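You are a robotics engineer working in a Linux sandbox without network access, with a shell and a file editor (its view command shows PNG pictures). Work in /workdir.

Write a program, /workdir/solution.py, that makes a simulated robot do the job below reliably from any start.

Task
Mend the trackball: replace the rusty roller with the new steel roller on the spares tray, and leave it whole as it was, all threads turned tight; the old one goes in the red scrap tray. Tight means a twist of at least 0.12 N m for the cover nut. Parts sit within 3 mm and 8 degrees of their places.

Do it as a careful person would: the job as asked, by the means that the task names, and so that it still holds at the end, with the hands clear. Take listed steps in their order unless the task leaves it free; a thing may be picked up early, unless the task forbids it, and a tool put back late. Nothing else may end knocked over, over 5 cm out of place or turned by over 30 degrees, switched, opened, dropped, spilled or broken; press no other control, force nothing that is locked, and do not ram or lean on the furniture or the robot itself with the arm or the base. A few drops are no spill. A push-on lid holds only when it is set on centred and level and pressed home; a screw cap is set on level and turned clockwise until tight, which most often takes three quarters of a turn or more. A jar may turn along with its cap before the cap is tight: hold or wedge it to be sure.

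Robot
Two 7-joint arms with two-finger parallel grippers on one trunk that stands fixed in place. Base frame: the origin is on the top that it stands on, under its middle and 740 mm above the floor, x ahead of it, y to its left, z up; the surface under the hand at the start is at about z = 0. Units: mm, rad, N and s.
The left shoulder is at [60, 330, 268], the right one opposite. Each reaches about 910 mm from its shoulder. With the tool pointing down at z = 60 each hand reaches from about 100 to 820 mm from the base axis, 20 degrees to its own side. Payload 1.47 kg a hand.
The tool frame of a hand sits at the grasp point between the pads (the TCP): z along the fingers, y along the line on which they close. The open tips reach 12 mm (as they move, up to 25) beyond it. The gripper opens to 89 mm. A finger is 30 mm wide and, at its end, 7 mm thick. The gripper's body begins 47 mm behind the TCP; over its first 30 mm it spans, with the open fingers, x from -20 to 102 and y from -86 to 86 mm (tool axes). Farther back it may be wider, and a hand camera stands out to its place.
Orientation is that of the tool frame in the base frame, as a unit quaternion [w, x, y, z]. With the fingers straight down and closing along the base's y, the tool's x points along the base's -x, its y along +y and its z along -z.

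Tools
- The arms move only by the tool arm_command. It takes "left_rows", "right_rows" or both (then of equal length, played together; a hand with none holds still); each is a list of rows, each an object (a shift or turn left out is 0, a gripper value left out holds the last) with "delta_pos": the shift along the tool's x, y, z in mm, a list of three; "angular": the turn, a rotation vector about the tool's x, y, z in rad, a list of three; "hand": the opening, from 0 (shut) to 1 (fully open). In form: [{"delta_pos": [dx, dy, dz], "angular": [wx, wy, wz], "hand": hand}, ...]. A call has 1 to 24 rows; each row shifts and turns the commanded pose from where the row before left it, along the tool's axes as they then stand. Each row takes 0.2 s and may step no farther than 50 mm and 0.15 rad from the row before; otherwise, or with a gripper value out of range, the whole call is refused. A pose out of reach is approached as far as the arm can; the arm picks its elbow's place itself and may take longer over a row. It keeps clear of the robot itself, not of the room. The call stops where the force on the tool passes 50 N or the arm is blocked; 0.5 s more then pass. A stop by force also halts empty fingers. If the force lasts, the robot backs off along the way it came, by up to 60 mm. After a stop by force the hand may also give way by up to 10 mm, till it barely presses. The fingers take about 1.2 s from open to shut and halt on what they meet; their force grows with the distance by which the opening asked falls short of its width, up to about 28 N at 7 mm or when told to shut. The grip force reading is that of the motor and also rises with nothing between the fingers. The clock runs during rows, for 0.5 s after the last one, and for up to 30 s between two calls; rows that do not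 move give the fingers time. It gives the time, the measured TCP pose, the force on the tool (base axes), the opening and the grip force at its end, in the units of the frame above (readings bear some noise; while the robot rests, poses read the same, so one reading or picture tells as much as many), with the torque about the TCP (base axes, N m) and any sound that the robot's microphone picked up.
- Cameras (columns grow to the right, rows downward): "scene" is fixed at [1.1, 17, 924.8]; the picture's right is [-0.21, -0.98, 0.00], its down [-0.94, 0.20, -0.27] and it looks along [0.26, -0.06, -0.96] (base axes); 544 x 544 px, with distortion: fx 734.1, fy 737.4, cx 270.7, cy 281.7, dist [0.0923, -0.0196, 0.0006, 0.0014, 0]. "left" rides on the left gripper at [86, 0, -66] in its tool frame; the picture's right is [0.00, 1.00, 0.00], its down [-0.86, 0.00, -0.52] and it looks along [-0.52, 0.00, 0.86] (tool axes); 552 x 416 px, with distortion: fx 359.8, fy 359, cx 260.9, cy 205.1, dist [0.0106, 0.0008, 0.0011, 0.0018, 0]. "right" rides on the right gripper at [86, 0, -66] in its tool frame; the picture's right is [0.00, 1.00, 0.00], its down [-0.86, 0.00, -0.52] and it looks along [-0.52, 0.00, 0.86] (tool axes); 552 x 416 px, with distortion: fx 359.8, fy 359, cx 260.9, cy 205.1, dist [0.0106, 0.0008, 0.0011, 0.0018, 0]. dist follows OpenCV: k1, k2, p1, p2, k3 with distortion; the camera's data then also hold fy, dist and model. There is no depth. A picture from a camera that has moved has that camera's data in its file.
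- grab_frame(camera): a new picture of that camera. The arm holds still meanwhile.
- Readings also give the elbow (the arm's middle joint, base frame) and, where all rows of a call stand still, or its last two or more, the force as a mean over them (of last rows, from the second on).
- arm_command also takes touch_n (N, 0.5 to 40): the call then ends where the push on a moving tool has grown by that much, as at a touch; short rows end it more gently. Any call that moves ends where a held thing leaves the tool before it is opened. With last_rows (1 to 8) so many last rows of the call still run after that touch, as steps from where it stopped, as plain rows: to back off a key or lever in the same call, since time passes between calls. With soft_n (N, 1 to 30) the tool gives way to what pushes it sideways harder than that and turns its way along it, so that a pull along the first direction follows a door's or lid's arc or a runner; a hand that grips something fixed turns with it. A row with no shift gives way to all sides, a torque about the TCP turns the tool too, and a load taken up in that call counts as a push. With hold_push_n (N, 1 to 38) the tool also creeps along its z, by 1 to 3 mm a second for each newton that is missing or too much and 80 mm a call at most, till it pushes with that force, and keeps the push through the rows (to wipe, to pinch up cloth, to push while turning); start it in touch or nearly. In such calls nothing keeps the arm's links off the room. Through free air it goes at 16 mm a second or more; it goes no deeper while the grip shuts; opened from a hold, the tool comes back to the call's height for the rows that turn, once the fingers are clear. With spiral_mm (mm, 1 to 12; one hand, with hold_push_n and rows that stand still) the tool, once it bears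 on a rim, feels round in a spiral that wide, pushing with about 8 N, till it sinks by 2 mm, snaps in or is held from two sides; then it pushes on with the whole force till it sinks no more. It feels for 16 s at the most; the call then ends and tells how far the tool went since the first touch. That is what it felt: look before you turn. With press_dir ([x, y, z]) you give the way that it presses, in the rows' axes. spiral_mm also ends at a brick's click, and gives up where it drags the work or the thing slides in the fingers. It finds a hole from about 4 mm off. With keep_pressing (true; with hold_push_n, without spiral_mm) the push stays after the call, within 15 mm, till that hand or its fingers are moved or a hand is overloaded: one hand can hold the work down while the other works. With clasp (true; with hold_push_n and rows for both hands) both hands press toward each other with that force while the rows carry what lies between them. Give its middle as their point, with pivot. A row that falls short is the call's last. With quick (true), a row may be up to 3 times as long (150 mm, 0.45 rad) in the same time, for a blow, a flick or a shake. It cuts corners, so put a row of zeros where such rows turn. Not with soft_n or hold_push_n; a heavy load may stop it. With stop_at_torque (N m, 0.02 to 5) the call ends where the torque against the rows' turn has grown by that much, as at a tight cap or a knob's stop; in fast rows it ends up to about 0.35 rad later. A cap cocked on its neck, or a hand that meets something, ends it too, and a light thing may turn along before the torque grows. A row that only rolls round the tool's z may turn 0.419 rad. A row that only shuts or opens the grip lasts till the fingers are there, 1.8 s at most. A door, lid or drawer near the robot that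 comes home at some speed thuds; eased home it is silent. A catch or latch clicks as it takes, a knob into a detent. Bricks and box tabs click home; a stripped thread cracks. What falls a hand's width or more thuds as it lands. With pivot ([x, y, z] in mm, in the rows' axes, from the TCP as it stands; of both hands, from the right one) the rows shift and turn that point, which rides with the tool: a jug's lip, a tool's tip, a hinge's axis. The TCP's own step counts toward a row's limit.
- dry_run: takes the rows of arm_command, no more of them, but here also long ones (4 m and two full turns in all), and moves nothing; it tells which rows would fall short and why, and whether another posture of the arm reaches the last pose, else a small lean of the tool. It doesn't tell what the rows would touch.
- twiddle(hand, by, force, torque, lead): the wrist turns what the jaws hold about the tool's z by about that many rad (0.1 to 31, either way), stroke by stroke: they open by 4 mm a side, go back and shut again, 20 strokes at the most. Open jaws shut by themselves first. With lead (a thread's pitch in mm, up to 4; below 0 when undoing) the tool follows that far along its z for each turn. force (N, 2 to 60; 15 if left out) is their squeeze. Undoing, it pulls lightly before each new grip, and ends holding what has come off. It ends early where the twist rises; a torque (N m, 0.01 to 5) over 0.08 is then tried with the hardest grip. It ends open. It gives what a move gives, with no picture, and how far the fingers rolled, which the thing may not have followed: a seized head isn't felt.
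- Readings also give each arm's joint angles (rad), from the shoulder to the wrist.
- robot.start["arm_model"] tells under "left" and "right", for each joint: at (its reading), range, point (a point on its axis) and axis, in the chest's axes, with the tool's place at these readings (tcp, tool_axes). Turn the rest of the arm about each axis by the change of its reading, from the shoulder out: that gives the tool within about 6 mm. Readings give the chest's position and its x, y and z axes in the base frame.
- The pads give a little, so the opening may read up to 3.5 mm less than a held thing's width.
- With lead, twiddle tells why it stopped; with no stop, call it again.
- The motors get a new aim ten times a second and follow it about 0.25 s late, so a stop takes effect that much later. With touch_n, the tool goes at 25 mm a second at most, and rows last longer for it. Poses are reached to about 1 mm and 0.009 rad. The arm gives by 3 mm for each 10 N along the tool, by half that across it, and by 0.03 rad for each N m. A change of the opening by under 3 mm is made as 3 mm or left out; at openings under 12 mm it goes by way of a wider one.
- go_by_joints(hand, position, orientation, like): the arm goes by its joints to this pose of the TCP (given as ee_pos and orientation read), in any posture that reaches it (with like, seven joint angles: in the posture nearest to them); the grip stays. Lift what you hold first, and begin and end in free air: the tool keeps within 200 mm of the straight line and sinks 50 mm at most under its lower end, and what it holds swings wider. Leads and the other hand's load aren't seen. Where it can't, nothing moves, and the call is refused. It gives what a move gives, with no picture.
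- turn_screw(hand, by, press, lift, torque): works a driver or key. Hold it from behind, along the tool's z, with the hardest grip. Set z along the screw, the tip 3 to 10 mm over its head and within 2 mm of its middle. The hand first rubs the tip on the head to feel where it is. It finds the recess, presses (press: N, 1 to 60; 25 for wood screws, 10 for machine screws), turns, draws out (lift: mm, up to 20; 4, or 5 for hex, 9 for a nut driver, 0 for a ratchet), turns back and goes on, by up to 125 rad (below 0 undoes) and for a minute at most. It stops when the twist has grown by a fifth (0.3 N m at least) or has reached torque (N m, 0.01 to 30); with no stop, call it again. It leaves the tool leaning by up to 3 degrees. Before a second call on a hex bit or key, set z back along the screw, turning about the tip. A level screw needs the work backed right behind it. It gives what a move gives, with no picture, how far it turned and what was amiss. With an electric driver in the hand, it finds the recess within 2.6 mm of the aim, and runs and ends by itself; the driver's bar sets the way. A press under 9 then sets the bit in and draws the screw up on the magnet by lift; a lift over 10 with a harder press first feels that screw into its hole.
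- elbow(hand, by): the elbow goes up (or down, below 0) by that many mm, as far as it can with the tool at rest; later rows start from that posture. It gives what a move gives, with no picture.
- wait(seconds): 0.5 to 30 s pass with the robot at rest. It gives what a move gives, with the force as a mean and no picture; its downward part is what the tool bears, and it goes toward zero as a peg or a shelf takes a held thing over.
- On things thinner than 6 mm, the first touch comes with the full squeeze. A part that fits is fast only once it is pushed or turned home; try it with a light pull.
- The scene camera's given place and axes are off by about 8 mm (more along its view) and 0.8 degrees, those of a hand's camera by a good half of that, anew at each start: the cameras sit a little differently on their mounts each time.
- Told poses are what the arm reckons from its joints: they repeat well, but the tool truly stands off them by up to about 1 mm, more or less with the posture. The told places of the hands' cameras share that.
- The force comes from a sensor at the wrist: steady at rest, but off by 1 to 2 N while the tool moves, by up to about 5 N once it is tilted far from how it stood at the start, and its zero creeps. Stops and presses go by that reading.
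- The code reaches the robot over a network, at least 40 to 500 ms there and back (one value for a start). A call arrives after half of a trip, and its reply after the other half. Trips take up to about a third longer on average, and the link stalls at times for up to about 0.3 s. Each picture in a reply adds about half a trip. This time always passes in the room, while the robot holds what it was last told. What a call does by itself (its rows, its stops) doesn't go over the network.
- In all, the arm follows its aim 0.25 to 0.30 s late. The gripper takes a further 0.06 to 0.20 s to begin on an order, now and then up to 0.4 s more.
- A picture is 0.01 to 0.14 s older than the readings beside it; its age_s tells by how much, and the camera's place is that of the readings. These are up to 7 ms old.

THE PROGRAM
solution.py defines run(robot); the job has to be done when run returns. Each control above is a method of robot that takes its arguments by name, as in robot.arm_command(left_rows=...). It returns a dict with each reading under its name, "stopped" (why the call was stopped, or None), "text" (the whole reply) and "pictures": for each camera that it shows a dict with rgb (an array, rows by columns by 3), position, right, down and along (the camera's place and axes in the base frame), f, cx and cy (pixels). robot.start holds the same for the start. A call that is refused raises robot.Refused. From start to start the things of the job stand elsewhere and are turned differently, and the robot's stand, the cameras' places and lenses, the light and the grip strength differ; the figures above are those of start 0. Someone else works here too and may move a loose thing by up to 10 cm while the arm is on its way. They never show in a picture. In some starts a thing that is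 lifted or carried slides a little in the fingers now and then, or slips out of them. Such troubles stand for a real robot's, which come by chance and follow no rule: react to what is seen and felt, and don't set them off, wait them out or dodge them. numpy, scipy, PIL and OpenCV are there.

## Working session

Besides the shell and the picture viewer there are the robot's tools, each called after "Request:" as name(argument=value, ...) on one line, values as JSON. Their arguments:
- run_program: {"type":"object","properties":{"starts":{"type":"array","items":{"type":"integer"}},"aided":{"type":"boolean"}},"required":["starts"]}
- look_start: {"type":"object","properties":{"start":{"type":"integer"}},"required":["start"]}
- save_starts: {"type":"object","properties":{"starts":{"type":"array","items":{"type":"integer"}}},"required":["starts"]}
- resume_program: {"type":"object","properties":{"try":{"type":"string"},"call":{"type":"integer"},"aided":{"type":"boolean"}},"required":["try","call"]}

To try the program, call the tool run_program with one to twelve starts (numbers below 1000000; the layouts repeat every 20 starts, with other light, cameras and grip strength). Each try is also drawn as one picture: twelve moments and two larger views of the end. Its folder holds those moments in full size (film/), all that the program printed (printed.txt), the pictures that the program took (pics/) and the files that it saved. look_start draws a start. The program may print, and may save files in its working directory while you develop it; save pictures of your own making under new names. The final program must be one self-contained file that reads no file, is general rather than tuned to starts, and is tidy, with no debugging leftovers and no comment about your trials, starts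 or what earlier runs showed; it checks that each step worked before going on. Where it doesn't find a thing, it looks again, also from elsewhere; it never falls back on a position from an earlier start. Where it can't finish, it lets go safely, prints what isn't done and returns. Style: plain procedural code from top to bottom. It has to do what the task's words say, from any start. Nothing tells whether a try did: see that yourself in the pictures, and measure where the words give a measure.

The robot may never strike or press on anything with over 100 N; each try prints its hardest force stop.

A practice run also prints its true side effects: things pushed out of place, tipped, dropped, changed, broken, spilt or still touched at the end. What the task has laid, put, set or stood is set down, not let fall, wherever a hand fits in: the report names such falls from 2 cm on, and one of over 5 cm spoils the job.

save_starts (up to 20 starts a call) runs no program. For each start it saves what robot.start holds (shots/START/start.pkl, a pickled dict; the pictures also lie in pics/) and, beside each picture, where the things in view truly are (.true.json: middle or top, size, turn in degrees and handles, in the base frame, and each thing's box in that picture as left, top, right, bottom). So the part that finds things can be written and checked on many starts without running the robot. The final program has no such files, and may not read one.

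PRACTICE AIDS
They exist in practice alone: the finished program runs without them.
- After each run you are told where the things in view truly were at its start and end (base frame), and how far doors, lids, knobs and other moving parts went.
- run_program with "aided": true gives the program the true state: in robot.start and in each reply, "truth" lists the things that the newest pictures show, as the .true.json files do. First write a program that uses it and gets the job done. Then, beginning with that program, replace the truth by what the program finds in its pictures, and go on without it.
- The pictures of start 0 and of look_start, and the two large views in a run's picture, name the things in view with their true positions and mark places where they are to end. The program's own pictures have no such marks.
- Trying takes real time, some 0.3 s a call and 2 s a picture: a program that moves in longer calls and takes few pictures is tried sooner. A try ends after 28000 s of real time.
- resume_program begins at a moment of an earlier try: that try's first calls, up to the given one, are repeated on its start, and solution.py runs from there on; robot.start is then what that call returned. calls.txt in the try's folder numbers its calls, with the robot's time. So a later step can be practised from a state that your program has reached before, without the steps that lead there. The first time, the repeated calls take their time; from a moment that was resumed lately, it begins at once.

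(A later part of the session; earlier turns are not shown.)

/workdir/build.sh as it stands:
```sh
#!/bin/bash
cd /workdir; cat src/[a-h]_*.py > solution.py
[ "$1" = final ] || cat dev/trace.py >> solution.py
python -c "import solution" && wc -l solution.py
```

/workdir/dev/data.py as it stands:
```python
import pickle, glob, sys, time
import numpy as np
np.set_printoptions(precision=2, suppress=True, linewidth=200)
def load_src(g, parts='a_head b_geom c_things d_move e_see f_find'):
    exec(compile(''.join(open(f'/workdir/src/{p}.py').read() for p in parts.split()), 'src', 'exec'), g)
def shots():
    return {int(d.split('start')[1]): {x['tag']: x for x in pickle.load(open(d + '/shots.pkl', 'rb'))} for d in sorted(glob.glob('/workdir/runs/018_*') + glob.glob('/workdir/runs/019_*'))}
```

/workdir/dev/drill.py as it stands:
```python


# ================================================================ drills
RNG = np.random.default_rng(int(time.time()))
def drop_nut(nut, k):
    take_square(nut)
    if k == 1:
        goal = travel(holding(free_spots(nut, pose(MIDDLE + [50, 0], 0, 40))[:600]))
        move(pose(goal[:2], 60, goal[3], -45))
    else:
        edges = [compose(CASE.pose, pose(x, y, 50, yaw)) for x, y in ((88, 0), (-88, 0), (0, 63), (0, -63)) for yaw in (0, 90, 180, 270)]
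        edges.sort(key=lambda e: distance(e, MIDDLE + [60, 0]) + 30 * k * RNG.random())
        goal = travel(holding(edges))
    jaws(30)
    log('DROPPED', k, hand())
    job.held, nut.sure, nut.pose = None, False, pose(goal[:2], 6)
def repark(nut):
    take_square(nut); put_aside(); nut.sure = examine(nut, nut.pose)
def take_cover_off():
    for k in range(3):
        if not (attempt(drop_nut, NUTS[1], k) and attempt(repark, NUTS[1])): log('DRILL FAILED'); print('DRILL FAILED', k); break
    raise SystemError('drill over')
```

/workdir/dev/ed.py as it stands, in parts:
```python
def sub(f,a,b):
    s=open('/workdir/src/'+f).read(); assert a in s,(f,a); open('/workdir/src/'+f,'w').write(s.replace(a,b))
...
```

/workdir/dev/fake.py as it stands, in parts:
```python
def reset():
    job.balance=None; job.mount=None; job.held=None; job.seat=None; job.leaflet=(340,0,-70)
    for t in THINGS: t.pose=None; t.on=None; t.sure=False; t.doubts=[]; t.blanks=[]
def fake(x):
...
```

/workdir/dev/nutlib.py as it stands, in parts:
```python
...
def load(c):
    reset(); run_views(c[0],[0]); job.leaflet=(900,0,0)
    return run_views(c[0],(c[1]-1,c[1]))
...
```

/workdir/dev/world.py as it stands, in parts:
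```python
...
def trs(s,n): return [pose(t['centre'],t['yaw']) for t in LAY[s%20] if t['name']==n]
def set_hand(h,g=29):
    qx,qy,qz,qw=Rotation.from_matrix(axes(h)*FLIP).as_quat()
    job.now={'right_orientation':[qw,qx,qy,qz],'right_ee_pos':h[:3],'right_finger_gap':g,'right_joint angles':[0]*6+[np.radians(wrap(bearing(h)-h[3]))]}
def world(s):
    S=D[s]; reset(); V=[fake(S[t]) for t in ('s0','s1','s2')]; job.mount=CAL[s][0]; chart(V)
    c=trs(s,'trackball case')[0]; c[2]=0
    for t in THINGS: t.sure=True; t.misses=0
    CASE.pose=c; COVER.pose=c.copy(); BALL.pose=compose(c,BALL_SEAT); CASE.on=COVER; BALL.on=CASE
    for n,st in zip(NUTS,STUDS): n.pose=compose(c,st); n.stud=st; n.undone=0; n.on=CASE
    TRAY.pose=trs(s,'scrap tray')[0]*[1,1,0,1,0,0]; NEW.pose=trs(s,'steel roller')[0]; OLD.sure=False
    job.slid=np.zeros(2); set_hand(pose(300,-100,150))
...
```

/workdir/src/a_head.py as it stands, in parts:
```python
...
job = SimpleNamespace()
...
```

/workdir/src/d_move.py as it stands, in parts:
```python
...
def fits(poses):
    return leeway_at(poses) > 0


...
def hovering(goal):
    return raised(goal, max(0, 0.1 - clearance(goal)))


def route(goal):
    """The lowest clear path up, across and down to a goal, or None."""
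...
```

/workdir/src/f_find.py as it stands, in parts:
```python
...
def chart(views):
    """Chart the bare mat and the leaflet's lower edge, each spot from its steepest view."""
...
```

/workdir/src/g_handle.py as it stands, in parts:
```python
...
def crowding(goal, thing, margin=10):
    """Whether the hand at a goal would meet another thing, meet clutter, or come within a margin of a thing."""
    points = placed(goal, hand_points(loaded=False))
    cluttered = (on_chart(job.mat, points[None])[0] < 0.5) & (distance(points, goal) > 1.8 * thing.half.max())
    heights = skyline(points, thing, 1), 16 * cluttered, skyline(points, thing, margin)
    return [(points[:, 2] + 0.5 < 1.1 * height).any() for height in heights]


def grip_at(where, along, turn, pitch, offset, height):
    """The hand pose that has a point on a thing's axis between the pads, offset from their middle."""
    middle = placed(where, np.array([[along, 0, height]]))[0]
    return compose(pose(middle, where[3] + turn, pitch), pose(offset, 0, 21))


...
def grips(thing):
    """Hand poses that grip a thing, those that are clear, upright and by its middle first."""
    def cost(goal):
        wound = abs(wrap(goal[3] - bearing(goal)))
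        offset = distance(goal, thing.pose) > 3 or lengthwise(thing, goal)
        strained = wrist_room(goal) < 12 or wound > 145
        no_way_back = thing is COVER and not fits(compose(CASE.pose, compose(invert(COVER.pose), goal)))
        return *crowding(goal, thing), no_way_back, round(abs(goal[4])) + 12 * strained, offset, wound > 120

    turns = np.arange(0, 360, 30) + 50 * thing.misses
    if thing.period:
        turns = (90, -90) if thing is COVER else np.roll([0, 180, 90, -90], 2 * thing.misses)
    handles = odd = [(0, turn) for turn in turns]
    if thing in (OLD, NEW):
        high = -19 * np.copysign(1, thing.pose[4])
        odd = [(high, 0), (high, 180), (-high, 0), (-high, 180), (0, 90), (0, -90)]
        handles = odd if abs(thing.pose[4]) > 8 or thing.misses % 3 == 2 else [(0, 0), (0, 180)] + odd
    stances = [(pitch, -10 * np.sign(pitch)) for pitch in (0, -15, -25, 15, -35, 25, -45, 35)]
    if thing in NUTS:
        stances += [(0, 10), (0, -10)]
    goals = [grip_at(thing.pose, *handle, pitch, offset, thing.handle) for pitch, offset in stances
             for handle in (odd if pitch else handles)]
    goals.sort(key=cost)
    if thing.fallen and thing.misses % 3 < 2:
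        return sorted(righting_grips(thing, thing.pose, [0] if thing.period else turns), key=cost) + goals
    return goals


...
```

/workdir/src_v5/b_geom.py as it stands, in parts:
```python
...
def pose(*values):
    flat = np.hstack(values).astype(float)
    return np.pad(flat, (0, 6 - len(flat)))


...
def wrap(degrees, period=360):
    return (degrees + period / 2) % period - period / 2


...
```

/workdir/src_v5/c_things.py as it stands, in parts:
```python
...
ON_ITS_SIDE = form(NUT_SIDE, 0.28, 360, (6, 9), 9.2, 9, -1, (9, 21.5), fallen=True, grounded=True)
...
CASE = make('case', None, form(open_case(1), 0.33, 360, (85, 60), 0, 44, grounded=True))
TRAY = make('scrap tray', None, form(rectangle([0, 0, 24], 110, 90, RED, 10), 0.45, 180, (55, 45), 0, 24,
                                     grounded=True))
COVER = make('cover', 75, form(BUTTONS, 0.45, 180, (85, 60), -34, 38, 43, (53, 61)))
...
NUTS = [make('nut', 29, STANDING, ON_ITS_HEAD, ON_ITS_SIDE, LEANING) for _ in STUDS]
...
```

Request:
resume_program(try="039_start18", call=327, aided=true)

```text
start 18: the program ran to its end; ended at 402 s after 6 calls; force stops 0; side effects: none; picture: runs/041_start18/film.png
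truly, at the start (base frame, mm): trackball case middle [190.0, -59.0, 22.0], turned -79.0 degrees; steel roller middle [330.0, -195.0, 8.0], turned 53.0 degrees; ball middle [190.0, -59.0, 41.0], turned -79.0 degrees; trackball cover middle [190.0, -59.0, 46.0], turned -79.0 degrees; cover nut middle [177.0, 8.0, 44.0], turned -79.0 degrees; cover nut middle [204.0, -126.0, 44.0], turned -79.0 degrees; red scrap tray top [350.0, 81.0, 4.0], turned 97.0 degrees; leaflet middle [569.0, -148.0, 133.0], turned -88.0 degrees; spares tray middle [277.0, -348.0, 8.0], turned -54.0 degrees; scrap tray middle [350.0, 81.0, 12.0], turned -83.0 degrees
truly, at the end (base frame, mm): trackball case middle [190.0, -60.0, 22.0], turned -78.0 degrees; steel roller middle [330.0, -195.0, 8.0], turned 53.0 degrees; ball middle [190.0, -60.0, 41.0], turned -78.0 degrees; trackball cover middle [190.0, -60.0, 46.0], turned -79.0 degrees; cover nut middle [388.0, -102.0, 6.0], turned -95.0 degrees; cover nut middle [249.0, -180.0, 6.0], turned -35.0 degrees; red scrap tray top [350.0, 81.0, 4.0], turned 97.0 degrees; leaflet middle [569.0, -148.0, 133.0], turned -88.0 degrees; scrap tray middle [350.0, 81.0, 12.0], turned -83.0 degrees; spares tray middle [277.0, -348.0, 8.0], turned -54.0 degrees
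start [ 380.   -108.     78.3    41.07  -60.11   -0.67] [-0.71 -0.59  1.55  2.93  2.89  0.85 -2.4 ] [-30.0, -184.0, 511.0] 45.8
home [ 319.8  -109.8   379.8    39.88    0.08   -0.22] [ 0.7  -0.45  0.    2.03 -0.    1.55  0.01] [-0.0, -381.0, 555.0] 306.1
survey [330.1  -70.6  320.5    0.08 -20.17   0.22] [ 0.52 -0.58  0.31  2.37 -0.09  1.08  0.83] [-52.2, -375.0, 539.9] 221.3
```

```bash
cd /workdir && cp dev/final_v5.py solution.py && cat runs/041_start18/printed.txt
```

```text
start [ 380.   -108.     78.3    41.07  -60.11   -0.67] [-0.71 -0.59  1.55  2.93  2.89  0.85 -2.4 ] [-30.0, -184.0, 511.0] 45.8
home [ 319.8  -109.8   379.8    39.88    0.08   -0.22] [ 0.7  -0.45  0.    2.03 -0.    1.55  0.01] [-0.0, -381.0, 555.0] 306.1
survey [330.1  -70.6  320.5    0.08 -20.17   0.22] [ 0.52 -0.58  0.31  2.37 -0.09  1.08  0.83] [-52.2, -375.0, 539.9] 221.3
```

```bash
cd /workdir && python - <<'E'
exec(open('/workdir/dev/ed.py').read())
sub('g_handle.py','''        return *crowding(goal, thing), no_way_back, round(abs(goal[4])) + 12 * strained, offset, wound > 120
''','''        askew = thing.period and abs(wrap(goal[3] - thing.pose[3], 90)) > 5
        lean = round(abs(goal[4])) + 12 * strained
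        return *crowding(goal, thing), askew, no_way_back, lean, offset, wound > 120
''')
sub('g_handle.py','''    stances = [(pitch, -10 * np.sign(pitch)) for pitch in (0, -15, -25, 15, -35, 25, -45, 35)]
    if thing in NUTS:
        stances += [(0, 10), (0, -10)]
    goals = [grip_at(thing.pose, *handle, pitch, offset, thing.handle) for pitch, offset in stances
             for handle in (odd if pitch else handles)]
''','''    goals = [grip_at(thing.pose, *handle, pitch, -10 * np.sign(pitch), thing.handle)
             for pitch in (0, -15, -25, 15, -35, 25, -45, 35) for handle in (odd if pitch else handles)]
    if thing in NUTS:
        goals += [grip_at(thing.pose, 0, turn + 90 * thing.misses, 0, offset, thing.handle)
                  for offset in (10, -10, 13, -13) for turn in range(0, 360, 15)]
''')
E
cat > dev/e16.py <<'E'
exec(open('/workdir/dev/world.py').read())
import time
for s,p in ((13,pose(354.7,3.9,9.2,377.5)),(15,pose(435.1,-21.8,9.2,376.3))):
    world(s); nut=NUTS[1]; nut.on=None; vars(nut).update(ON_ITS_SIDE)
    print(s, job.leaflet)
    for dx in (0,2,4):
      for yaw in (p[3],p[3]+30,p[3]+75):
        nut.pose=pose(p[0]+dx,p[1:3],yaw); t=time.time()
        G=grips(nut)
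        ok=[g for g in G if fits(np.array([g,hovering(g)])).all() and route(hovering(g))]
        print(dx,yaw%360,len(G),len(ok),ok[0].round(1) if ok else None, crowding(ok[0],nut) if ok else '', round(time.time()-t,2))
E
python dev/e16.py
```

```text
Traceback (most recent call last):
  File "/workdir/dev/e16.py", line 4, in <module>
    world(s); nut=NUTS[1]; nut.on=None; vars(nut).update(ON_ITS_SIDE)
    ~~~~~^^^
  File "<string>", line 11, in world
KeyError: 13
```

```bash
cd /workdir && grep -h chart runs/039_start15/log.txt | head -2; cat > dev/e16.py <<'E'
exec(open('/workdir/dev/world.py').read())
import time
def run_views(d, ns):
    M=pickle.load(open(f'/workdir/runs/{d}/meta.pkl','rb')); V=[]
    for n in ns:
        m=M[n]; x=dict(hand=m['hand'],gap=m['gap'],pic=dict(m['pic'],rgb=cv2.imread(f'/workdir/runs/{d}/v{n:03d}.png')[...,::-1]))
        V.append(fake(x))
    job.mount=M[-1]['mount']
    return V
for s,p in ((13,pose(354.7,3.9,9.2,377.5)),(15,pose(435.1,-21.8,9.2,376.3))):
    reset(); chart(run_views(f'039_start{s}',[0,1,2]))
    c=trs(s,'trackball case')[0]; c[2]=0; CASE.pose=c; COVER.pose=c.copy(); TRAY.pose=trs(s,'scrap tray')[0]*[1,1,0,1,0,0]
    set_hand(pose(300,-100,150)); nut=NUTS[1]; nut.misses=0; vars(nut).update(ON_ITS_SIDE)
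    print(s, job.leaflet)
    for dx in (0,2,4):
      for yaw in (p[3],p[3]+30,p[3]+75):
        nut.pose=pose(p[0]+dx,p[1:3],yaw); t=time.time()
        G=grips(nut); t=time.time()-t
        ok=[g for g in G if fits(np.array([g,hovering(g)])).all() and route(hovering(g))]
        print(dx,yaw%360,len(G),len(ok),ok[0].round(1) if ok else None, crowding(ok[0],nut) if ok else '', round(t,2))
E
python dev/e16.py
```

```text
  21.0    chart [ 440.    4. -116.]
  47.2    chart [ 444.    4. -116.]
13 (np.float64(364.0), np.float64(0.050000000000000266), np.float64(-130.0))
0 17.5 128 3 [342.    6.7  29.2 167.5   0.    0. ] [np.False_, np.False_, np.False_] 0.07
0 47.5 128 3 [342.    6.7  29.2 167.5   0.    0. ] [np.False_, np.False_, np.False_] 0.08
0 92.5 128 3 [ 344.7    3.5   29.2 -177.5    0.     0. ] [np.False_, np.False_, np.False_] 0.08
2 17.5 128 2 [344.    6.7  29.2 167.5   0.    0. ] [np.False_, np.False_, np.False_] 0.08
2 47.5 128 2 [344.    6.7  29.2 167.5   0.    0. ] [np.False_, np.False_, np.False_] 0.09
2 92.5 128 2 [ 343.7    3.3   29.2 -177.5    0.     0. ] [np.False_, np.False_, np.False_] 0.08
4 17.5 128 1 [ 345.7    3.3   29.2 -177.5    0.     0. ] [np.False_, np.False_, np.False_] 0.09
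4 47.5 128 1 [ 345.7    3.3   29.2 -177.5    0.     0. ] [np.False_, np.False_, np.False_] 0.09
4 92.5 128 1 [ 345.7    3.3   29.2 -177.5    0.     0. ] [np.False_, np.False_, np.False_] 0.09
15 (np.float64(444.0), np.float64(0.04000000000000026), np.float64(-116.0))
0 16.30000000000001 128 3 [ 425.1  -22.    29.2 -178.7    0.     0. ] [np.False_, np.False_, np.False_] 0.1
0 46.30000000000001 128 3 [ 425.1  -22.    29.2 -178.7    0.     0. ] [np.False_, np.False_, np.False_] 0.09
0 91.30000000000001 128 3 [ 425.1  -22.    29.2 -178.7    0.     0. ] [np.False_, np.False_, np.False_] 0.09
2 16.30000000000001 128 1 [ 424.1  -22.1   29.2 -178.7    0.     0. ] [np.False_, np.False_, np.False_] 0.08
2 46.30000000000001 128 1 [ 424.1  -22.1   29.2 -178.7    0.     0. ] [np.False_, np.False_, np.False_] 0.09
2 91.30000000000001 128 1 [ 424.1  -22.1   29.2 -178.7    0.     0. ] [np.False_, np.False_, np.False_] 0.08
4 16.30000000000001 128 0 None  0.09
4 46.30000000000001 128 0 None  0.09
4 91.30000000000001 128 0 None  0.09
```

```bash
cd /workdir && ./build.sh && cat dev/drill.py >> solution.py && python -c "import solution"
```

```text
1428 solution.py
```

Request:
run_program(starts=[13,15,1,18,4,10], aided=true)

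```text
start 13: the program ran to its end; ended at 970 s after 570 calls; force stops 0; side effects: none; picture: runs/042_start13/film.png
truly, at the start (base frame, mm): trackball case middle [213.0, -139.0, 22.0], turned -71.0 degrees; steel roller middle [53.0, -205.0, 8.0], turned -135.0 degrees; ball middle [213.0, -139.0, 41.0], turned -71.0 degrees; trackball cover middle [213.0, -139.0, 46.0], turned -71.0 degrees; cover nut middle [191.0, -75.0, 44.0], turned -71.0 degrees; cover nut middle [235.0, -204.0, 44.0], turned -71.0 degrees; red scrap tray top [259.0, 112.0, 4.0], turned 95.0 degrees; leaflet middle [456.0, -132.0, 133.0], turned -93.0 degrees; scrap tray middle [259.0, 112.0, 12.0], turned -85.0 degrees; spares tray middle [192.0, -361.0, 8.0], turned -89.0 degrees
truly, at the end (base frame, mm): trackball case middle [213.0, -141.0, 22.0], turned -71.0 degrees; steel roller middle [53.0, -205.0, 8.0], turned -135.0 degrees; ball middle [213.0, -141.0, 41.0], turned -71.0 degrees; trackball cover middle [213.0, -141.0, 46.0], turned -71.0 degrees; cover nut middle [351.0, 172.0, 6.0], turned 39.0 degrees; cover nut middle [289.0, -249.0, 6.0], turned -10.0 degrees; red scrap tray top [259.0, 112.0, 4.0], turned 95.0 degrees; scrap tray middle [259.0, 112.0, 12.0], turned -85.0 degrees; leaflet middle [456.0, -132.0, 133.0], turned -93.0 degrees
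repark: the arm was stopped on its way
repark: the arm was stopped on its way
CRASH SystemError('drill over')

start 15: the program ran to its end; ended at 1078 s after 541 calls; force stops 0; side effects: none; picture: runs/042_start15/film.png
truly, at the start (base frame, mm): trackball case middle [212.0, -104.0, 22.0], turned -137.0 degrees; steel roller middle [57.0, -187.0, 8.0], turned -54.0 degrees; ball middle [212.0, -104.0, 41.0], turned -137.0 degrees; trackball cover middle [212.0, -104.0, 46.0], turned -137.0 degrees; cover nut middle [261.0, -58.0, 44.0], turned -137.0 degrees; cover nut middle [162.0, -151.0, 44.0], turned -137.0 degrees; red scrap tray top [346.0, 125.0, 4.0], turned 90.0 degrees; leaflet middle [537.0, -119.0, 133.0], turned -92.0 degrees; scrap tray middle [346.0, 125.0, 12.0], turned -90.0 degrees; spares tray middle [303.0, -367.0, 8.0], turned -80.0 degrees
truly, at the end (base frame, mm): trackball case middle [223.0, -94.0, 22.0], turned -137.0 degrees; steel roller middle [57.0, -187.0, 8.0], turned -54.0 degrees; ball middle [223.0, -94.0, 41.0], turned -137.0 degrees; trackball cover middle [223.0, -94.0, 46.0], turned -137.0 degrees; cover nut middle [350.0, 18.0, 6.0], turned 53.0 degrees; cover nut middle [269.0, -189.0, 6.0], turned -77.0 degrees; red scrap tray top [346.0, 125.0, 4.0], turned 90.0 degrees; scrap tray middle [346.0, 125.0, 12.0], turned -90.0 degrees; leaflet middle [537.0, -119.0, 133.0], turned -92.0 degrees; spares tray middle [303.0, -367.0, 8.0], turned -80.0 degrees
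take_nut_off: the arm was stopped on its way
repark: the arm was stopped on its way
CRASH SystemError('drill over')

start 1: the program ran to its end; ended at 700 s after 386 calls; force stops 0; side effects: none; picture: runs/042_start1/film.png
truly, at the start (base frame, mm): trackball case middle [218.0, -97.0, 22.0], turned -98.0 degrees; steel roller middle [391.0, -211.0, 8.0], turned -105.0 degrees; ball middle [218.0, -97.0, 41.0], turned -98.0 degrees; trackball cover middle [218.0, -97.0, 46.0], turned -98.0 degrees; cover nut middle [228.0, -30.0, 44.0], turned -98.0 degrees; cover nut middle [208.0, -164.0, 44.0], turned -98.0 degrees; red scrap tray top [388.0, 94.0, 4.0], turned 88.0 degrees; leaflet middle [560.0, -81.0, 133.0], turned -90.0 degrees; scrap tray middle [388.0, 94.0, 12.0], turned -92.0 degrees; spares tray middle [260.0, -380.0, 8.0], turned -73.0 degrees
truly, at the end (base frame, mm): trackball case middle [218.0, -98.0, 22.0], turned -98.0 degrees; steel roller middle [391.0, -211.0, 8.0], turned -105.0 degrees; ball middle [218.0, -98.0, 41.0], turned -98.0 degrees; trackball cover middle [218.0, -98.0, 46.0], turned -98.0 degrees; cover nut middle [331.0, -209.0, 6.0], turned 60.0 degrees; cover nut middle [279.0, -231.0, 6.0], turned -43.0 degrees; red scrap tray top [393.0, 94.0, 4.0], turned 92.0 degrees; spares tray middle [260.0, -380.0, 8.0], turned -73.0 degrees; leaflet middle [560.0, -81.0, 133.0], turned -90.0 degrees; scrap tray middle [393.0, 94.0, 12.0], turned -88.0 degrees
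CRASH SystemError('drill over')

start 18: the program ran to its end; ended at 778 s after 465 calls; force stops 0; side effects: none; picture: runs/042_start18/film.png
truly, at the start (base frame, mm): trackball case middle [190.0, -59.0, 22.0], turned -79.0 degrees; steel roller middle [330.0, -195.0, 8.0], turned 53.0 degrees; ball middle [190.0, -59.0, 41.0], turned -79.0 degrees; trackball cover middle [190.0, -59.0, 46.0], turned -79.0 degrees; cover nut middle [177.0, 8.0, 44.0], turned -79.0 degrees; cover nut middle [204.0, -126.0, 44.0], turned -79.0 degrees; red scrap tray top [350.0, 81.0, 4.0], turned 97.0 degrees; leaflet middle [569.0, -148.0, 133.0], turned -88.0 degrees; spares tray middle [277.0, -348.0, 8.0], turned -54.0 degrees; scrap tray middle [350.0, 81.0, 12.0], turned -83.0 degrees
truly, at the end (base frame, mm): trackball case middle [190.0, -60.0, 22.0], turned -79.0 degrees; steel roller middle [330.0, -195.0, 8.0], turned 53.0 degrees; ball middle [190.0, -60.0, 41.0], turned -79.0 degrees; trackball cover middle [190.0, -60.0, 46.0], turned -79.0 degrees; cover nut middle [340.0, -70.0, 6.0], turned 130.0 degrees; cover nut middle [251.0, -180.0, 6.0], turned -35.0 degrees; red scrap tray top [350.0, 83.0, 4.0], turned 98.0 degrees; scrap tray middle [350.0, 83.0, 12.0], turned -82.0 degrees; leaflet middle [569.0, -148.0, 133.0], turned -88.0 degrees; spares tray middle [277.0, -348.0, 8.0], turned -54.0 degrees
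CRASH SystemError('drill over')

start 4: the program ran to its end; ended at 965 s after 447 calls; force stops 0; side effects: none; picture: runs/042_start4/film.png
truly, at the start (base frame, mm): trackball case middle [171.0, -20.0, 22.0], turned -89.0 degrees; steel roller middle [306.0, 24.0, 8.0], turned -8.0 degrees; ball middle [171.0, -20.0, 41.0], turned -89.0 degrees; trackball cover middle [171.0, -20.0, 46.0], turned -89.0 degrees; cover nut middle [170.0, 48.0, 44.0], turned -89.0 degrees; cover nut middle [172.0, -88.0, 44.0], turned -89.0 degrees; red scrap tray top [347.0, 129.0, 4.0], turned 120.0 degrees; scrap tray middle [347.0, 129.0, 12.0], turned -60.0 degrees; leaflet middle [553.0, -59.0, 133.0], turned -94.0 degrees; spares tray middle [239.0, -323.0, 8.0], turned -91.0 degrees
truly, at the end (base frame, mm): trackball case middle [171.0, -21.0, 22.0], turned -89.0 degrees; steel roller middle [312.0, 54.0, 8.0], turned -7.0 degrees; ball middle [171.0, -21.0, 41.0], turned -89.0 degrees; trackball cover middle [171.0, -21.0, 46.0], turned -89.0 degrees; cover nut middle [270.0, 81.0, 6.0], turned -123.0 degrees; cover nut middle [210.0, -139.0, 6.0], turned 4.0 degrees; red scrap tray top [347.0, 129.0, 4.0], turned 120.0 degrees; scrap tray middle [347.0, 129.0, 12.0], turned -60.0 degrees; leaflet middle [553.0, -59.0, 133.0], turned -94.0 degrees; spares tray middle [239.0, -323.0, 8.0], turned -91.0 degrees
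CRASH SystemError('drill over')

start 10: the program ran to its end; ended at 811 s after 422 calls; force stops 0; side effects: none; picture: runs/042_start10/film.png
truly, at the start (base frame, mm): trackball case middle [307.0, -36.0, 22.0], turned -102.0 degrees; steel roller middle [159.0, -108.0, 8.0], turned 71.0 degrees; ball middle [307.0, -36.0, 41.0], turned -102.0 degrees; trackball cover middle [307.0, -36.0, 46.0], turned -102.0 degrees; cover nut middle [320.0, 30.0, 44.0], turned -102.0 degrees; cover nut middle [293.0, -103.0, 44.0], turned -102.0 degrees; red scrap tray top [394.0, 163.0, 4.0], turned 88.0 degrees; leaflet middle [565.0, -41.0, 133.0], turned -88.0 degrees; scrap tray middle [394.0, 163.0, 12.0], turned -92.0 degrees; spares tray middle [296.0, -284.0, 8.0], turned -108.0 degrees
truly, at the end (base frame, mm): trackball case middle [306.0, -37.0, 22.0], turned -102.0 degrees; ball middle [306.0, -37.0, 41.0], turned -102.0 degrees; trackball cover middle [307.0, -37.0, 46.0], turned -102.0 degrees; cover nut middle [421.0, -10.0, 6.0], turned 111.0 degrees; cover nut middle [390.0, -139.0, 6.0], turned -1.0 degrees; red scrap tray top [394.0, 163.0, 4.0], turned 88.0 degrees; leaflet middle [565.0, -41.0, 133.0], turned -88.0 degrees; scrap tray middle [394.0, 163.0, 12.0], turned -92.0 degrees; spares tray middle [296.0, -284.0, 8.0], turned -108.0 degrees
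repark: the grip on the nut missed
CRASH SystemError('drill over')
```

```bash
cd /workdir && cp dev/final_v5.py solution.py && for d in runs/042_*; do echo "== $d"; awk '/DROPPED/{p=1} p' $d/log.txt | grep -E "DROPPED|!!|take nut|FAILED|True \[|CALL" | cut -c1-150 | head -30; done
```

```text
== runs/042_start1
 350.6  DROPPED 0 [ 279.8 -107.1   76.2   81.8   -0.5   -0.1]
 378.4    recognise nut v17 True [ 267.4 -211.8    6. ] -> [ 267.3 -211.5    6.3   -0.    -0.     0. ]  ERR [0.3 0.5 0.3] yaw 0.0 tilt 0 ['0.73 0.72',
 397.3  take nut gap 19.6 force 27.9 [ -0.    0.  -22.1   0.   -0.1  -0.2]
 420.0  recognise nut v20 True [ 330.1 -209.     6. ] -> [ 330.4 -208.8    5.7  119.9   -0.     0. ]  ERR [ 0.4  0.2 -0.3] yaw 0.0 tilt 0 ['0.76 0.76'
 440.4  take nut gap 18.4 force 27.9 [  0.6   0.  -22.8  -0.   -0.3   0.3]
 451.3  DROPPED 1 [279.1  30.3  59.9  39.8 -45.2  -0.1]
 487.8    recognise nut v25 True [341.3  19.6   9.2] -> [341.3  19.5   9.2 219.5  -0.    0. ] fallen ERR [0.3 0.5 0.2] yaw -89.5 tilt 90 ['0.19 0.17',
 504.6  take nut gap 18.4 force 28.2 [  12.5    0.   -19.8 -179.8   -0.    -0. ]
 530.1    recognise nut v28 True [280.2  29.7   9.2] -> [279.3  29.3   9.2 355.3   0.   -0. ] fallen ERR [ 0.3 -0.7  0.2] yaw -88.7 tilt 90 ['0.26 0.2
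 547.1  take nut gap 18.4 force 28.4 [ -8.6  -0.3 -20.1   0.1 -10.   -0. ]
 584.0    recognise nut v31 True [ 330.3 -200.6    9.2] -> [ 329.8 -203.6    5.6   85.6    0.     0. ]  ERR [-0.2  0.4 -0.4] yaw 0.0 tilt 0 ['0.78 0.7
 603.2  take nut gap 18.4 force 27.8 [ -0.1   0.  -22.4   0.   -0.4  -0.2]
 623.5  recognise nut v34 True [ 339.5 -209.9    6. ] -> [ 339.7 -209.7    6.1   85.7   -0.    -0. ]  ERR [-0.3  0.3  0.1] yaw 0.0 tilt 0 ['0.75 0.75'
 643.9  take nut gap 18.4 force 28.2 [  0.6   0.  -22.5  -0.    0.1  -0.4]
 649.4  DROPPED 2 [ 279.9 -107.    76.2   82.1   -0.1    0.3]
 659.1    recognise nut v37 True [ 280.2 -107.4    6. ] -> [ 314.9 -114.9    5.4   -0.     0.     0. ]  ERR [-0.1  0.1 -0.6] yaw 0.0 tilt 0 ['0.72 0.7
 675.9  take nut gap 20.0 force 27.2 [  0.    0.  -22.4   0.   -0.1  -0.1]
 699.5  recognise nut v40 True [ 330.4 -209.4    6. ] -> [ 330.7 -209.2    6.1    0.1   -0.     0. ]  ERR [-0.3 -0.2  0.1] yaw 0.0 tilt 0 ['0.75 0.75'
== runs/042_start10
 363.8  DROPPED 0 [367.5 -50.7  76.6  78.6   0.1  -0.2]
 373.6    recognise nut v15 True [368.1 -50.8   6. ] -> [389.8 -59.3   6.3  -0.   -0.   -0. ]  ERR [-0.2 -0.3  0.3] yaw 0.0 tilt 0 ['0.74 0.74', '0.62
 393.6  take nut gap 18.5 force 28.1 [  9.8   0.  -22.5   0.   -0.4  -0.1]
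 418.9  take nut gap 18.5 force 28.3 [ -0.8   0.  -22.3  -0.    0.1  -0.1]
 442.2  recognise nut v19 True [409.6 -59.9   6. ] -> [409.9 -59.6   6.5 150.   -0.    0. ]  ERR [-0.1  0.4  0.5] yaw 0.0 tilt 0 ['0.72 0.72', '0.65 0
 464.1  take nut gap 18.5 force 27.7 [  0.5   0.  -22.   -0.   -0.4   0.1]
 471.7  DROPPED 1 [400.1 -91.1  60.1  85.6 -44.9  -0.5]
 482.9    recognise nut v22 True [399.9 -90.4   6. ] -> [401.9 -66.1   6.1   0.    0.    0. ]  ERR [-0.1 -0.1  0.1] yaw 0.0 tilt 0 ['0.73 0.73', '0.61
 503.5  take nut gap 19.1 force 27.5 [  0.7   0.  -22.3  -0.    0.5  -0.3]
 526.4  recognise nut v25 True [410.8 -70.3   6. ] -> [410.8 -70.1   6.1 150.    0.   -0. ]  ERR [-0.2 -0.1  0.1] yaw 0.0 tilt 0 ['0.75 0.75', '0.64 0
 547.7  take nut gap 18.5 force 27.8 [  0.3   0.  -23.2  -0.    0.3  -0.3]
 553.6  DROPPED 2 [367.5 -51.2  76.8  78.4  -0.2  -0.1]
 584.0    recognise nut v30 True [436.7 -44.    9.2] -> [436.8 -43.7   9.2  -0.2  -0.   -0. ] fallen ERR [-0.2 -0.7  0.2] yaw -0.2 tilt 90 ['0.26 0.26
 607.8  take nut gap 18.5 force 27.5 [   0.3    0.   -20.  -179.7    0.2    0.3]
 645.4    recognise nut v33 True [410.2 -89.9   9.2] -> [410.1 -90.5   9.2 443.4  -0.   -0. ] fallen ERR [ 0.1 -0.5  0.2] yaw -0.6 tilt 90 ['0.36 0.27
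 665.2  take nut gap 18.5 force 28.1 [ -7.6   0.7 -20.1  -0.4 -10.2  -0.1]
 699.6    recognise nut v36 True [409.9 -90.    9.2] -> [411.5 -93.4   5.9  85.3  -0.   -0. ]  ERR [ 0.5 -0.4 -0.1] yaw 0.0 tilt 0 ['0.76 0.76', '0.63
 767.5    recognise nut v43 True [425.6  -6.4   6. ] -> [425.6  -6.1   6.1   0.    0.    0. ]  ERR [-0.4 -0.1  0.1] yaw 0.0 tilt 0 ['0.75 0.74', '0.66
 788.4  take nut gap 18.5 force 27.9 [ -0.1   0.  -22.8  -0.   -0.4   0.2]
 810.0  recognise nut v46 True [420.6 -10.    6. ] -> [421.  -10.7   5.8 109.9  -0.    0. ]  ERR [-0.  -0.7 -0.2] yaw 0.0 tilt 0 ['0.76 0.76', '0.65 0
== runs/042_start13
 311.9  DROPPED 0 [ 274.  -121.1   75.9  108.6   -0.3    0.2]
 320.0    recognise nut v15 True [ 273.1 -121.     6. ] -> [289.2 -83.7   9.2 -12.7  -0.   -0. ] fallen ERR [ 0.2 -0.7  0.2] yaw -89.7 tilt 90 ['0.27 
 338.4  take nut gap 18.3 force 24.9 [  9.2   0.  -19.9 179.9   0.2  -0.2]
 370.2    recognise nut v18 True [310.1 -69.9   9.2] -> [309.5 -69.9   9.2 442.3   0.   -0. ] fallen ERR [-0.5  0.1  0.2] yaw 87.3 tilt 90 ['0.27 0.27
 385.8  take nut gap 18.3 force 25.1 [ -8.2   0.3 -20.3  -0.  -10.2  -0. ]
 413.4    recognise nut v21 True [350.  169.9   9.2] -> [348.3 167.7   5.   40.2   0.   -0. ]  ERR [ 0.3 -0.3 -1. ] yaw 0.0 tilt 0 ['0.72 0.71', '0.65
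 435.2  take nut gap 18.3 force 24.9 [ -0.1   0.  -22.2  -0.   -0.    0.1]
 455.1  recognise nut v24 True [350.7 170.3   6. ] -> [350.7 170.6   5.9  40.5  -0.   -0. ]  ERR [ 0.7 -0.4 -0.1] yaw 0.0 tilt 0 ['0.72 0.72', '0.67 0
 470.1  take nut gap 18.3 force 24.9 [ -0.    0.  -23.2   0.   -0.2  -0.3]
 478.3  DROPPED 1 [319.2 -69.4  60.7  84.8 -45.    0.2]
 486.8    recognise nut v27 True [320.1 -69.9   6. ] -> [336.5 -36.1   9.2  69.9  -0.   -0. ] fallen ERR [-0.5 -3.1  0.2] yaw 89.9 tilt 90 ['0.22 0.21
 507.4  take nut gap 12.1 force 24.7 [ -0.8   0.  -20.6 -90.   -0.4   0.2]
 526.8    recognise nut v30 True [310.1 -70.4   9.2] -> [309.  -70.1   9.2 266.   -0.   -0. ] fallen ERR [ 0.  -0.1  0.2] yaw -88.0 tilt 90 ['0.23 0.2
 545.4  take nut gap 18.3 force 25.6 [ -8.4   0.2 -20.   -0.1  -9.9   0.1]
 579.7    recognise nut v33 True [349.6 170.3   9.2] -> [349.4 170.    5.9  39.1  -0.    0. ]  ERR [ 0.4  0.  -0.1] yaw 0.0 tilt 0 ['0.74 0.73', '0.66
 594.3  take nut gap 18.3 force 24.7 [ -0.2   0.  -22.2   0.   -0.2  -0.1]
 613.4  recognise nut v36 True [349.7 170.5   6. ] -> [349.6 170.3   5.7  39.3  -0.    0. ]  ERR [ 0.6  0.3 -0.3] yaw 0.0 tilt 0 ['0.76 0.75', '0.67 0
 629.1  take nut gap 18.3 force 24.6 [ -0.9   0.  -23.    0.    0.1   0.3]
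 636.9  DROPPED 2 [ 270.7 -120.2   76.6  107.8   -0.1   -0.2]
 667.5    recognise nut v41 True [336.4 -71.8   9.2] -> [336.1 -71.2   9.2 238.9   0.    0. ] fallen ERR [ 0.1 -0.2  0.2] yaw -89.1 tilt 90 ['0.23 0.2
 687.1  take nut gap 12.1 force 25.1 [-13.    0.  -19.7  89.9  -0.1   0.1]
 714.2    recognise nut v44 True [250.4   0.1   9.2] -> [252.2  -1.6   9.2 401.5   0.    0. ] fallen ERR [ 0.2 -0.6  0.2] yaw -88.5 tilt 90 ['0.24 0.2
 729.7  take nut gap 18.3 force 24.4 [ -7.8  -0.5 -19.8  -0.2  -9.6  -0.1]
 732.8    CALL 441 stopped in row 9 (right hand): the held thing left the tool; the commanded pose is now the measured one [] False [293.8  60.2  68.1
 732.8    !! put_aside the arm was stopped on its way
 744.1    recognise nut v47 True [293.8  60.2   9.2] -> [326.6  44.3   9.2 511.8  -0.    0. ] fallen ERR [ 2.6 -1.7  0.2] yaw -88.2 tilt 90 ['0.22 0.1
 761.5  take nut gap 18.3 force 24.6 [  0.    0.  -19.5  -0.3   0.4  -0.1]
 782.2    recognise nut v50 True [309.6 -69.6   9.2] -> [309.8 -66.4   9.2 267.    0.    0. ] fallen ERR [ 0.8 -0.4  0.2] yaw -89.0 tilt 90 ['0.22 0.2
 799.6  take nut gap 18.3 force 24.7 [ -8.    0.  -20.4  -0.2 -10.4  -0.2]
 805.0    CALL 483 stopped in row 19 (right hand): the held thing left the tool; the commanded pose is now the measured one [] False [326.5  53.2  67.
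== runs/042_start15
 478.8  DROPPED 0 [287.2 -32.6  76.   43.   -0.1  -0.1]
 490.4    recognise nut v23 True [287.7 -32.8   6. ] -> [295.3 -23.6   4.3   0.   -0.    0. ] fallen ERR [ 0.3  1.4 -1.7] yaw 0.0 tilt 180 ['0.61 0.60
 509.4  take nut gap 18.8 force 27.5 [-13.    0.  -24.    0.   -0.1  -0. ]
 534.9    recognise nut v26 True [330.1 -19.7   6. ] -> [329.1 -20.6   5.   40.1  -0.    0. ] fallen  ['0.63 0.63', '0.71 0.71', '0.23 0.23', '0.37 0.
 554.6  take nut gap 18.4 force 28.3 [ -7.3  -0.5 -24.4   0.  -10.1  -0.1]
 583.7    recognise nut v29 True [370.3 -59.8   6. ] -> [368.5 -63.2   9.2 444.6   0.   -0. ] fallen ERR [0.5 0.8 0.2] yaw 89.6 tilt 90 ['0.26 0.25', 
 604.4  take nut gap 18.4 force 27.7 [ -8.5   0.7 -20.1  -0.   -9.7   0.2]
 608.4    CALL 312 stopped in row 10 (right hand): the held thing left the tool; the commanded pose is now the measured one [] False [368.8 -63.3  67.
 608.4    !! put_aside the arm was stopped on its way
 621.5    recognise nut v32 True [368.8 -63.3   9.2] -> [338.  -56.7   5.  447.2   0.    0. ]  ERR [-0.   1.3 -1. ] yaw 0.0 tilt 0 ['0.76 0.75', '0.63
 640.4  take nut gap 19.2 force 28.2 [-10.3   0.  -22.7  -0.   -0.    0.1]
 666.9  take nut gap 18.4 force 27.8 [  0.7   0.  -21.8  -0.    0.1  -0.3]
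 691.1  recognise nut v36 True [350.1 -39.4   6. ] -> [348.7 -39.4   5.4  26.8  -0.    0. ]  ERR [-0.3  1.6 -0.6] yaw 0.0 tilt 0 ['0.77 0.76', '0.62 0
 711.4  take nut gap 18.4 force 28.2 [  0.4   0.  -22.   -0.   -0.4   0. ]
 719.1  DROPPED 1 [349.2 -39.8  59.8  40.  -44.8   0.4]
 760.6    recognise nut v41 True [359.6  13.3   6. ] -> [358.9  13.6   4.2  -0.    0.    0. ] fallen ERR [-0.1  0.6 -1.8] yaw 0.0 tilt 180 ['0.59 0.58
 778.5  take nut gap 19.6 force 27.9 [  0.2   0.  -24.   -0.   -0.1   0.1]
 805.1    recognise nut v44 True [330.3 -19.7   6. ] -> [330.4 -18.9   5.2  39.8  -0.   -0. ] fallen ERR [ 0.4  1.1 -0.8] yaw 0.0 tilt 180 ['0.60 0.60
 824.9  take nut gap 19.6 force 27.5 [ -7.7  -0.  -24.4   0.1  -9.9  -0.4]
 853.5    recognise nut v47 True [369.7 -59.2   6. ] -> [370.6 -62.4   9.2  78.7  -0.   -0. ] fallen ERR [-0.4  1.6  0.2] yaw 83.7 tilt 90 ['0.22 0.22
 874.5  take nut gap 18.4 force 28.0 [ -8.8   0.5 -20.6   0.1 -10.1   0.3]
 901.5    recognise nut v50 True [370.3 -59.9   9.2] -> [369.3 -64.7   5.   84.4  -0.   -0. ]  ERR [ 0.3  1.3 -1. ] yaw 0.0 tilt 0 ['0.77 0.77', '0.62
 922.4  take nut gap 19.6 force 27.8 [  0.1   0.  -22.8   0.   -0.1  -0.1]
 946.0  recognise nut v53 True [370.4 -60.    6. ] -> [370.1 -59.5   5.5 114.   -0.    0. ]  ERR [ 0.1  1.5 -0.5] yaw 0.0 tilt 0 ['0.76 0.76', '0.62 0
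 968.3  take nut gap 19.6 force 27.7 [ -0.7   0.  -22.2  -0.    0.3  -0.3]
 974.4  DROPPED 2 [288.1 -32.   75.4  42.8  -0.6   0.2]
1007.7    recognise nut v58 True [349.6  52.6   9.2] -> [350.8  49.8   5.3 289.8  -0.   -0. ]  ERR [-0.2  0.8 -0.7] yaw 0.0 tilt 0 ['0.76 0.76', '0.58
1027.8  take nut gap 20.0 force 28.0 [  9.5   0.  -21.4   0.    0.    0.2]
1054.5  take nut gap 20.0 force 27.9 [  0.2   0.  -22.    0.   -0.2  -0.1]
1077.7  recognise nut v62 True [350.2  19.9   6. ] -> [349.8  19.4   4.8  80.    0.    0. ]  ERR [-0.2  1.4 -1.2] yaw 0.0 tilt 0 ['0.75 0.75', '0.62 0
== runs/042_start18
 315.6  DROPPED 0 [251.4 -47.3  76.2 101.2   0.1   0.2]
 342.4    recognise nut v17 True [262.8   5.6   6. ] -> [262.9   5.5   6.   -0.   -0.    0. ]  ERR [-0.1  0.5 -0. ] yaw 0.0 tilt 0 ['0.80 0.80', '0.66
 356.9  take nut gap 20.0 force 28.4 [ -9.7   0.  -21.5  -0.    0.2  -0.5]
 378.2  take nut gap 20.0 force 27.3 [ -0.    0.  -22.4  -0.   -0.3   0. ]
 399.5  recognise nut v21 True [290.3 -19.8   6. ] -> [290.1 -19.6   5.9  -0.1  -0.   -0. ]  ERR [ 0.1  0.4 -0.1] yaw 0.0 tilt 0 ['0.77 0.77', '0.64 0
 414.5  take nut gap 20.0 force 28.6 [ -0.4   0.  -22.7  -0.    0.    0. ]
 420.6  DROPPED 1 [320.1 -70.5  60.7  40.2 -45.    0.1]
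 457.9    recognise nut v26 True [396.9  15.9   6. ] -> [397.1  16.7   6.2  -0.   -0.    0. ] fallen  ['0.63 0.63', '0.72 0.72', '0.27 0.23', '0.39 0.
 474.3  take nut gap 20.0 force 27.9 [ -7.3  -0.3 -23.8   0.1 -10.5  -0.5]
 502.0    recognise nut v29 True [340.5 -69.6   6. ] -> [336.  -72.5   9.2  81.9   0.    0. ] fallen ERR [-0.   0.5  0.2] yaw 82.9 tilt 90 ['0.23 0.23
 526.4  take nut gap 18.5 force 27.6 [ -8.4   0.4 -19.6   0.1  -9.9  -0.2]
 549.0    recognise nut v32 True [340.5 -70.3   9.2] -> [340.4 -72.2   6.1  85.4  -0.    0. ]  ERR [ 0.4 -0.2  0.1] yaw 0.0 tilt 0 ['0.76 0.75', '0.64
 566.0  take nut gap 18.5 force 27.9 [  0.1   0.  -21.3   0.    0.1   0.1]
 584.2  recognise nut v35 True [340.4 -69.9   6. ] -> [340.3 -69.9   5.9  85.4   0.   -0. ]  ERR [ 0.3  0.1 -0.1] yaw 0.0 tilt 0 ['0.73 0.72', '0.65 0
 602.0  take nut gap 18.5 force 27.7 [  0.7   0.  -22.5  -0.   -0.1   0.2]
 606.7  DROPPED 2 [252.2 -48.2  77.3 101.1   0.2   0.1]
 660.5    recognise nut v44 True [330.1 -94.5   6. ] -> [328.6 -88.2   9.2 241.6   0.   -0. ] fallen ERR [-0.4 -0.2  0.2] yaw 89.6 tilt 90 ['0.21 0.18
 676.7  take nut gap 18.5 force 28.4 [   0.4    0.   -20.3 -179.7    0.3    0. ]
 700.5    recognise nut v47 True [339.6 -69.6   9.2] -> [339.4 -69.8   9.2 354.6  -0.   -0. ] fallen ERR [-0.6  0.2  0.2] yaw -89.4 tilt 90 ['0.23 0.2
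 715.4  take nut gap 18.5 force 27.8 [ -8.1   0.3 -19.6   0.4  -9.7  -0. ]
 741.4    recognise nut v50 True [339.7 -68.7   9.2] -> [339.8 -70.9   5.6  85.4  -0.    0. ]  ERR [-0.2  0.1 -0.4] yaw 0.0 tilt 0 ['0.78 0.77', '0.64
 759.2  take nut gap 18.5 force 28.4 [ -0.2   0.  -22.2   0.   -0.1  -0.2]
 777.8  recognise nut v53 True [340.1 -69.6   6. ] -> [340.4 -69.4   6.   85.2  -0.   -0. ]  ERR [ 0.4  0.6 -0. ] yaw 0.0 tilt 0 ['0.75 0.75', '0.65 0
== runs/042_start4
 410.0  DROPPED 0 [232.9 -20.6  76.8  90.2   0.2   0. ]
 443.8    recognise nut v17 True [246.9  62.8   6. ] -> [247.   63.3   6.    0.   -0.   -0. ] fallen  ['0.65 0.65', '0.73 0.73', '0.24 0.22', '0.37 0.
 463.5  take nut gap 18.4 force 27.3 [ -7.6   0.7 -24.5  -0.1 -10.2   0.4]
 499.8    recognise nut v20 True [410.   20.2   6. ] -> [410.6  16.9   9.2  84.8  -0.    0. ] fallen ERR [ 0.6 -1.1  0.2] yaw 89.8 tilt 90 ['0.30 0.30
 521.7  take nut gap 18.4 force 28.0 [ -8.1  -0.  -19.8  -0.  -10.1   0. ]
 557.7    recognise nut v23 True [410.   20.7   9.2] -> [410.   16.9   6.3  84.7   0.    0. ]  ERR [ 0.  -1.1  0.3] yaw 0.0 tilt 0 ['0.76 0.75', '0.68
 579.3  take nut gap 18.4 force 28.1 [  0.6   0.  -22.2   0.   -0.1  -0.1]
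 603.8  recognise nut v26 True [410.1  20.5   6. ] -> [410.5  19.9   6.2  84.5  -0.   -0. ]  ERR [ 0.5 -1.1  0.2] yaw 0.0 tilt 0 ['0.73 0.73', '0.67 0
 626.6  take nut gap 18.4 force 27.3 [  0.4   0.  -22.8   0.    0.1   0.1]
 634.2  DROPPED 1 [389.3  30.1  59.7  40.2 -44.8  -0.1]
 679.9    recognise nut v31 True [453.7  34.5   9.2] -> [454.1  34.7   9.2 535.8  -0.   -0. ] fallen ERR [ 0.1 -1.3  0.2] yaw 89.8 tilt 90 ['0.16 0.15
 705.2  take nut gap 18.4 force 28.1 [-10.    0.  -19.7  -0.4   0.    0.5]
 731.6    recognise nut v34 True [410.7  19.6   9.2] -> [411.   19.7   9.2  87.9  -0.   -0. ] fallen ERR [-0.  -1.3  0.2] yaw -87.1 tilt 90 ['0.23 0.2
 752.7  take nut gap 18.4 force 28.5 [ -8.4   0.4 -20.    0.3 -10.3  -0.2]
 789.9    recognise nut v37 True [410.2  20.4   9.2] -> [410.8  18.2   6.2  84.7  -0.   -0. ]  ERR [-0.2 -0.8  0.2] yaw 0.0 tilt 0 ['0.74 0.73', '0.67
 811.2  take nut gap 18.4 force 28.0 [ -0.1   0.  -23.4  -0.    0.2  -0. ]
 836.0  recognise nut v40 True [410.7  19.9   6. ] -> [410.8  20.    6.7  85.1  -0.    0. ]  ERR [ 0.8 -1.   0.7] yaw 0.0 tilt 0 ['0.74 0.74', '0.65 0
 859.4  take nut gap 18.4 force 27.8 [ -0.1   0.  -22.5  -0.    0.1  -0.1]
 866.4  DROPPED 2 [234.4 -21.3  76.   90.6   0.2   0. ]
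 916.9    recognise nut v47 True [297.5   8.    6. ] -> [297.7   8.    6.4   0.   -0.    0. ]  ERR [ 0.7 -1.   0.4] yaw 0.0 tilt 0 ['0.75 0.75', '0.67
 936.6  take nut gap 20.1 force 27.9 [ -0.2   0.  -22.8   0.   -0.1  -0. ]
 963.5  recognise nut v50 True [270.7  79.7   6. ] -> [270.7  79.8   6.2  30.3  -0.    0. ]  ERR [ 0.7 -1.2  0.2] yaw 0.0 tilt 0 ['0.75 0.74', '0.63 0
```

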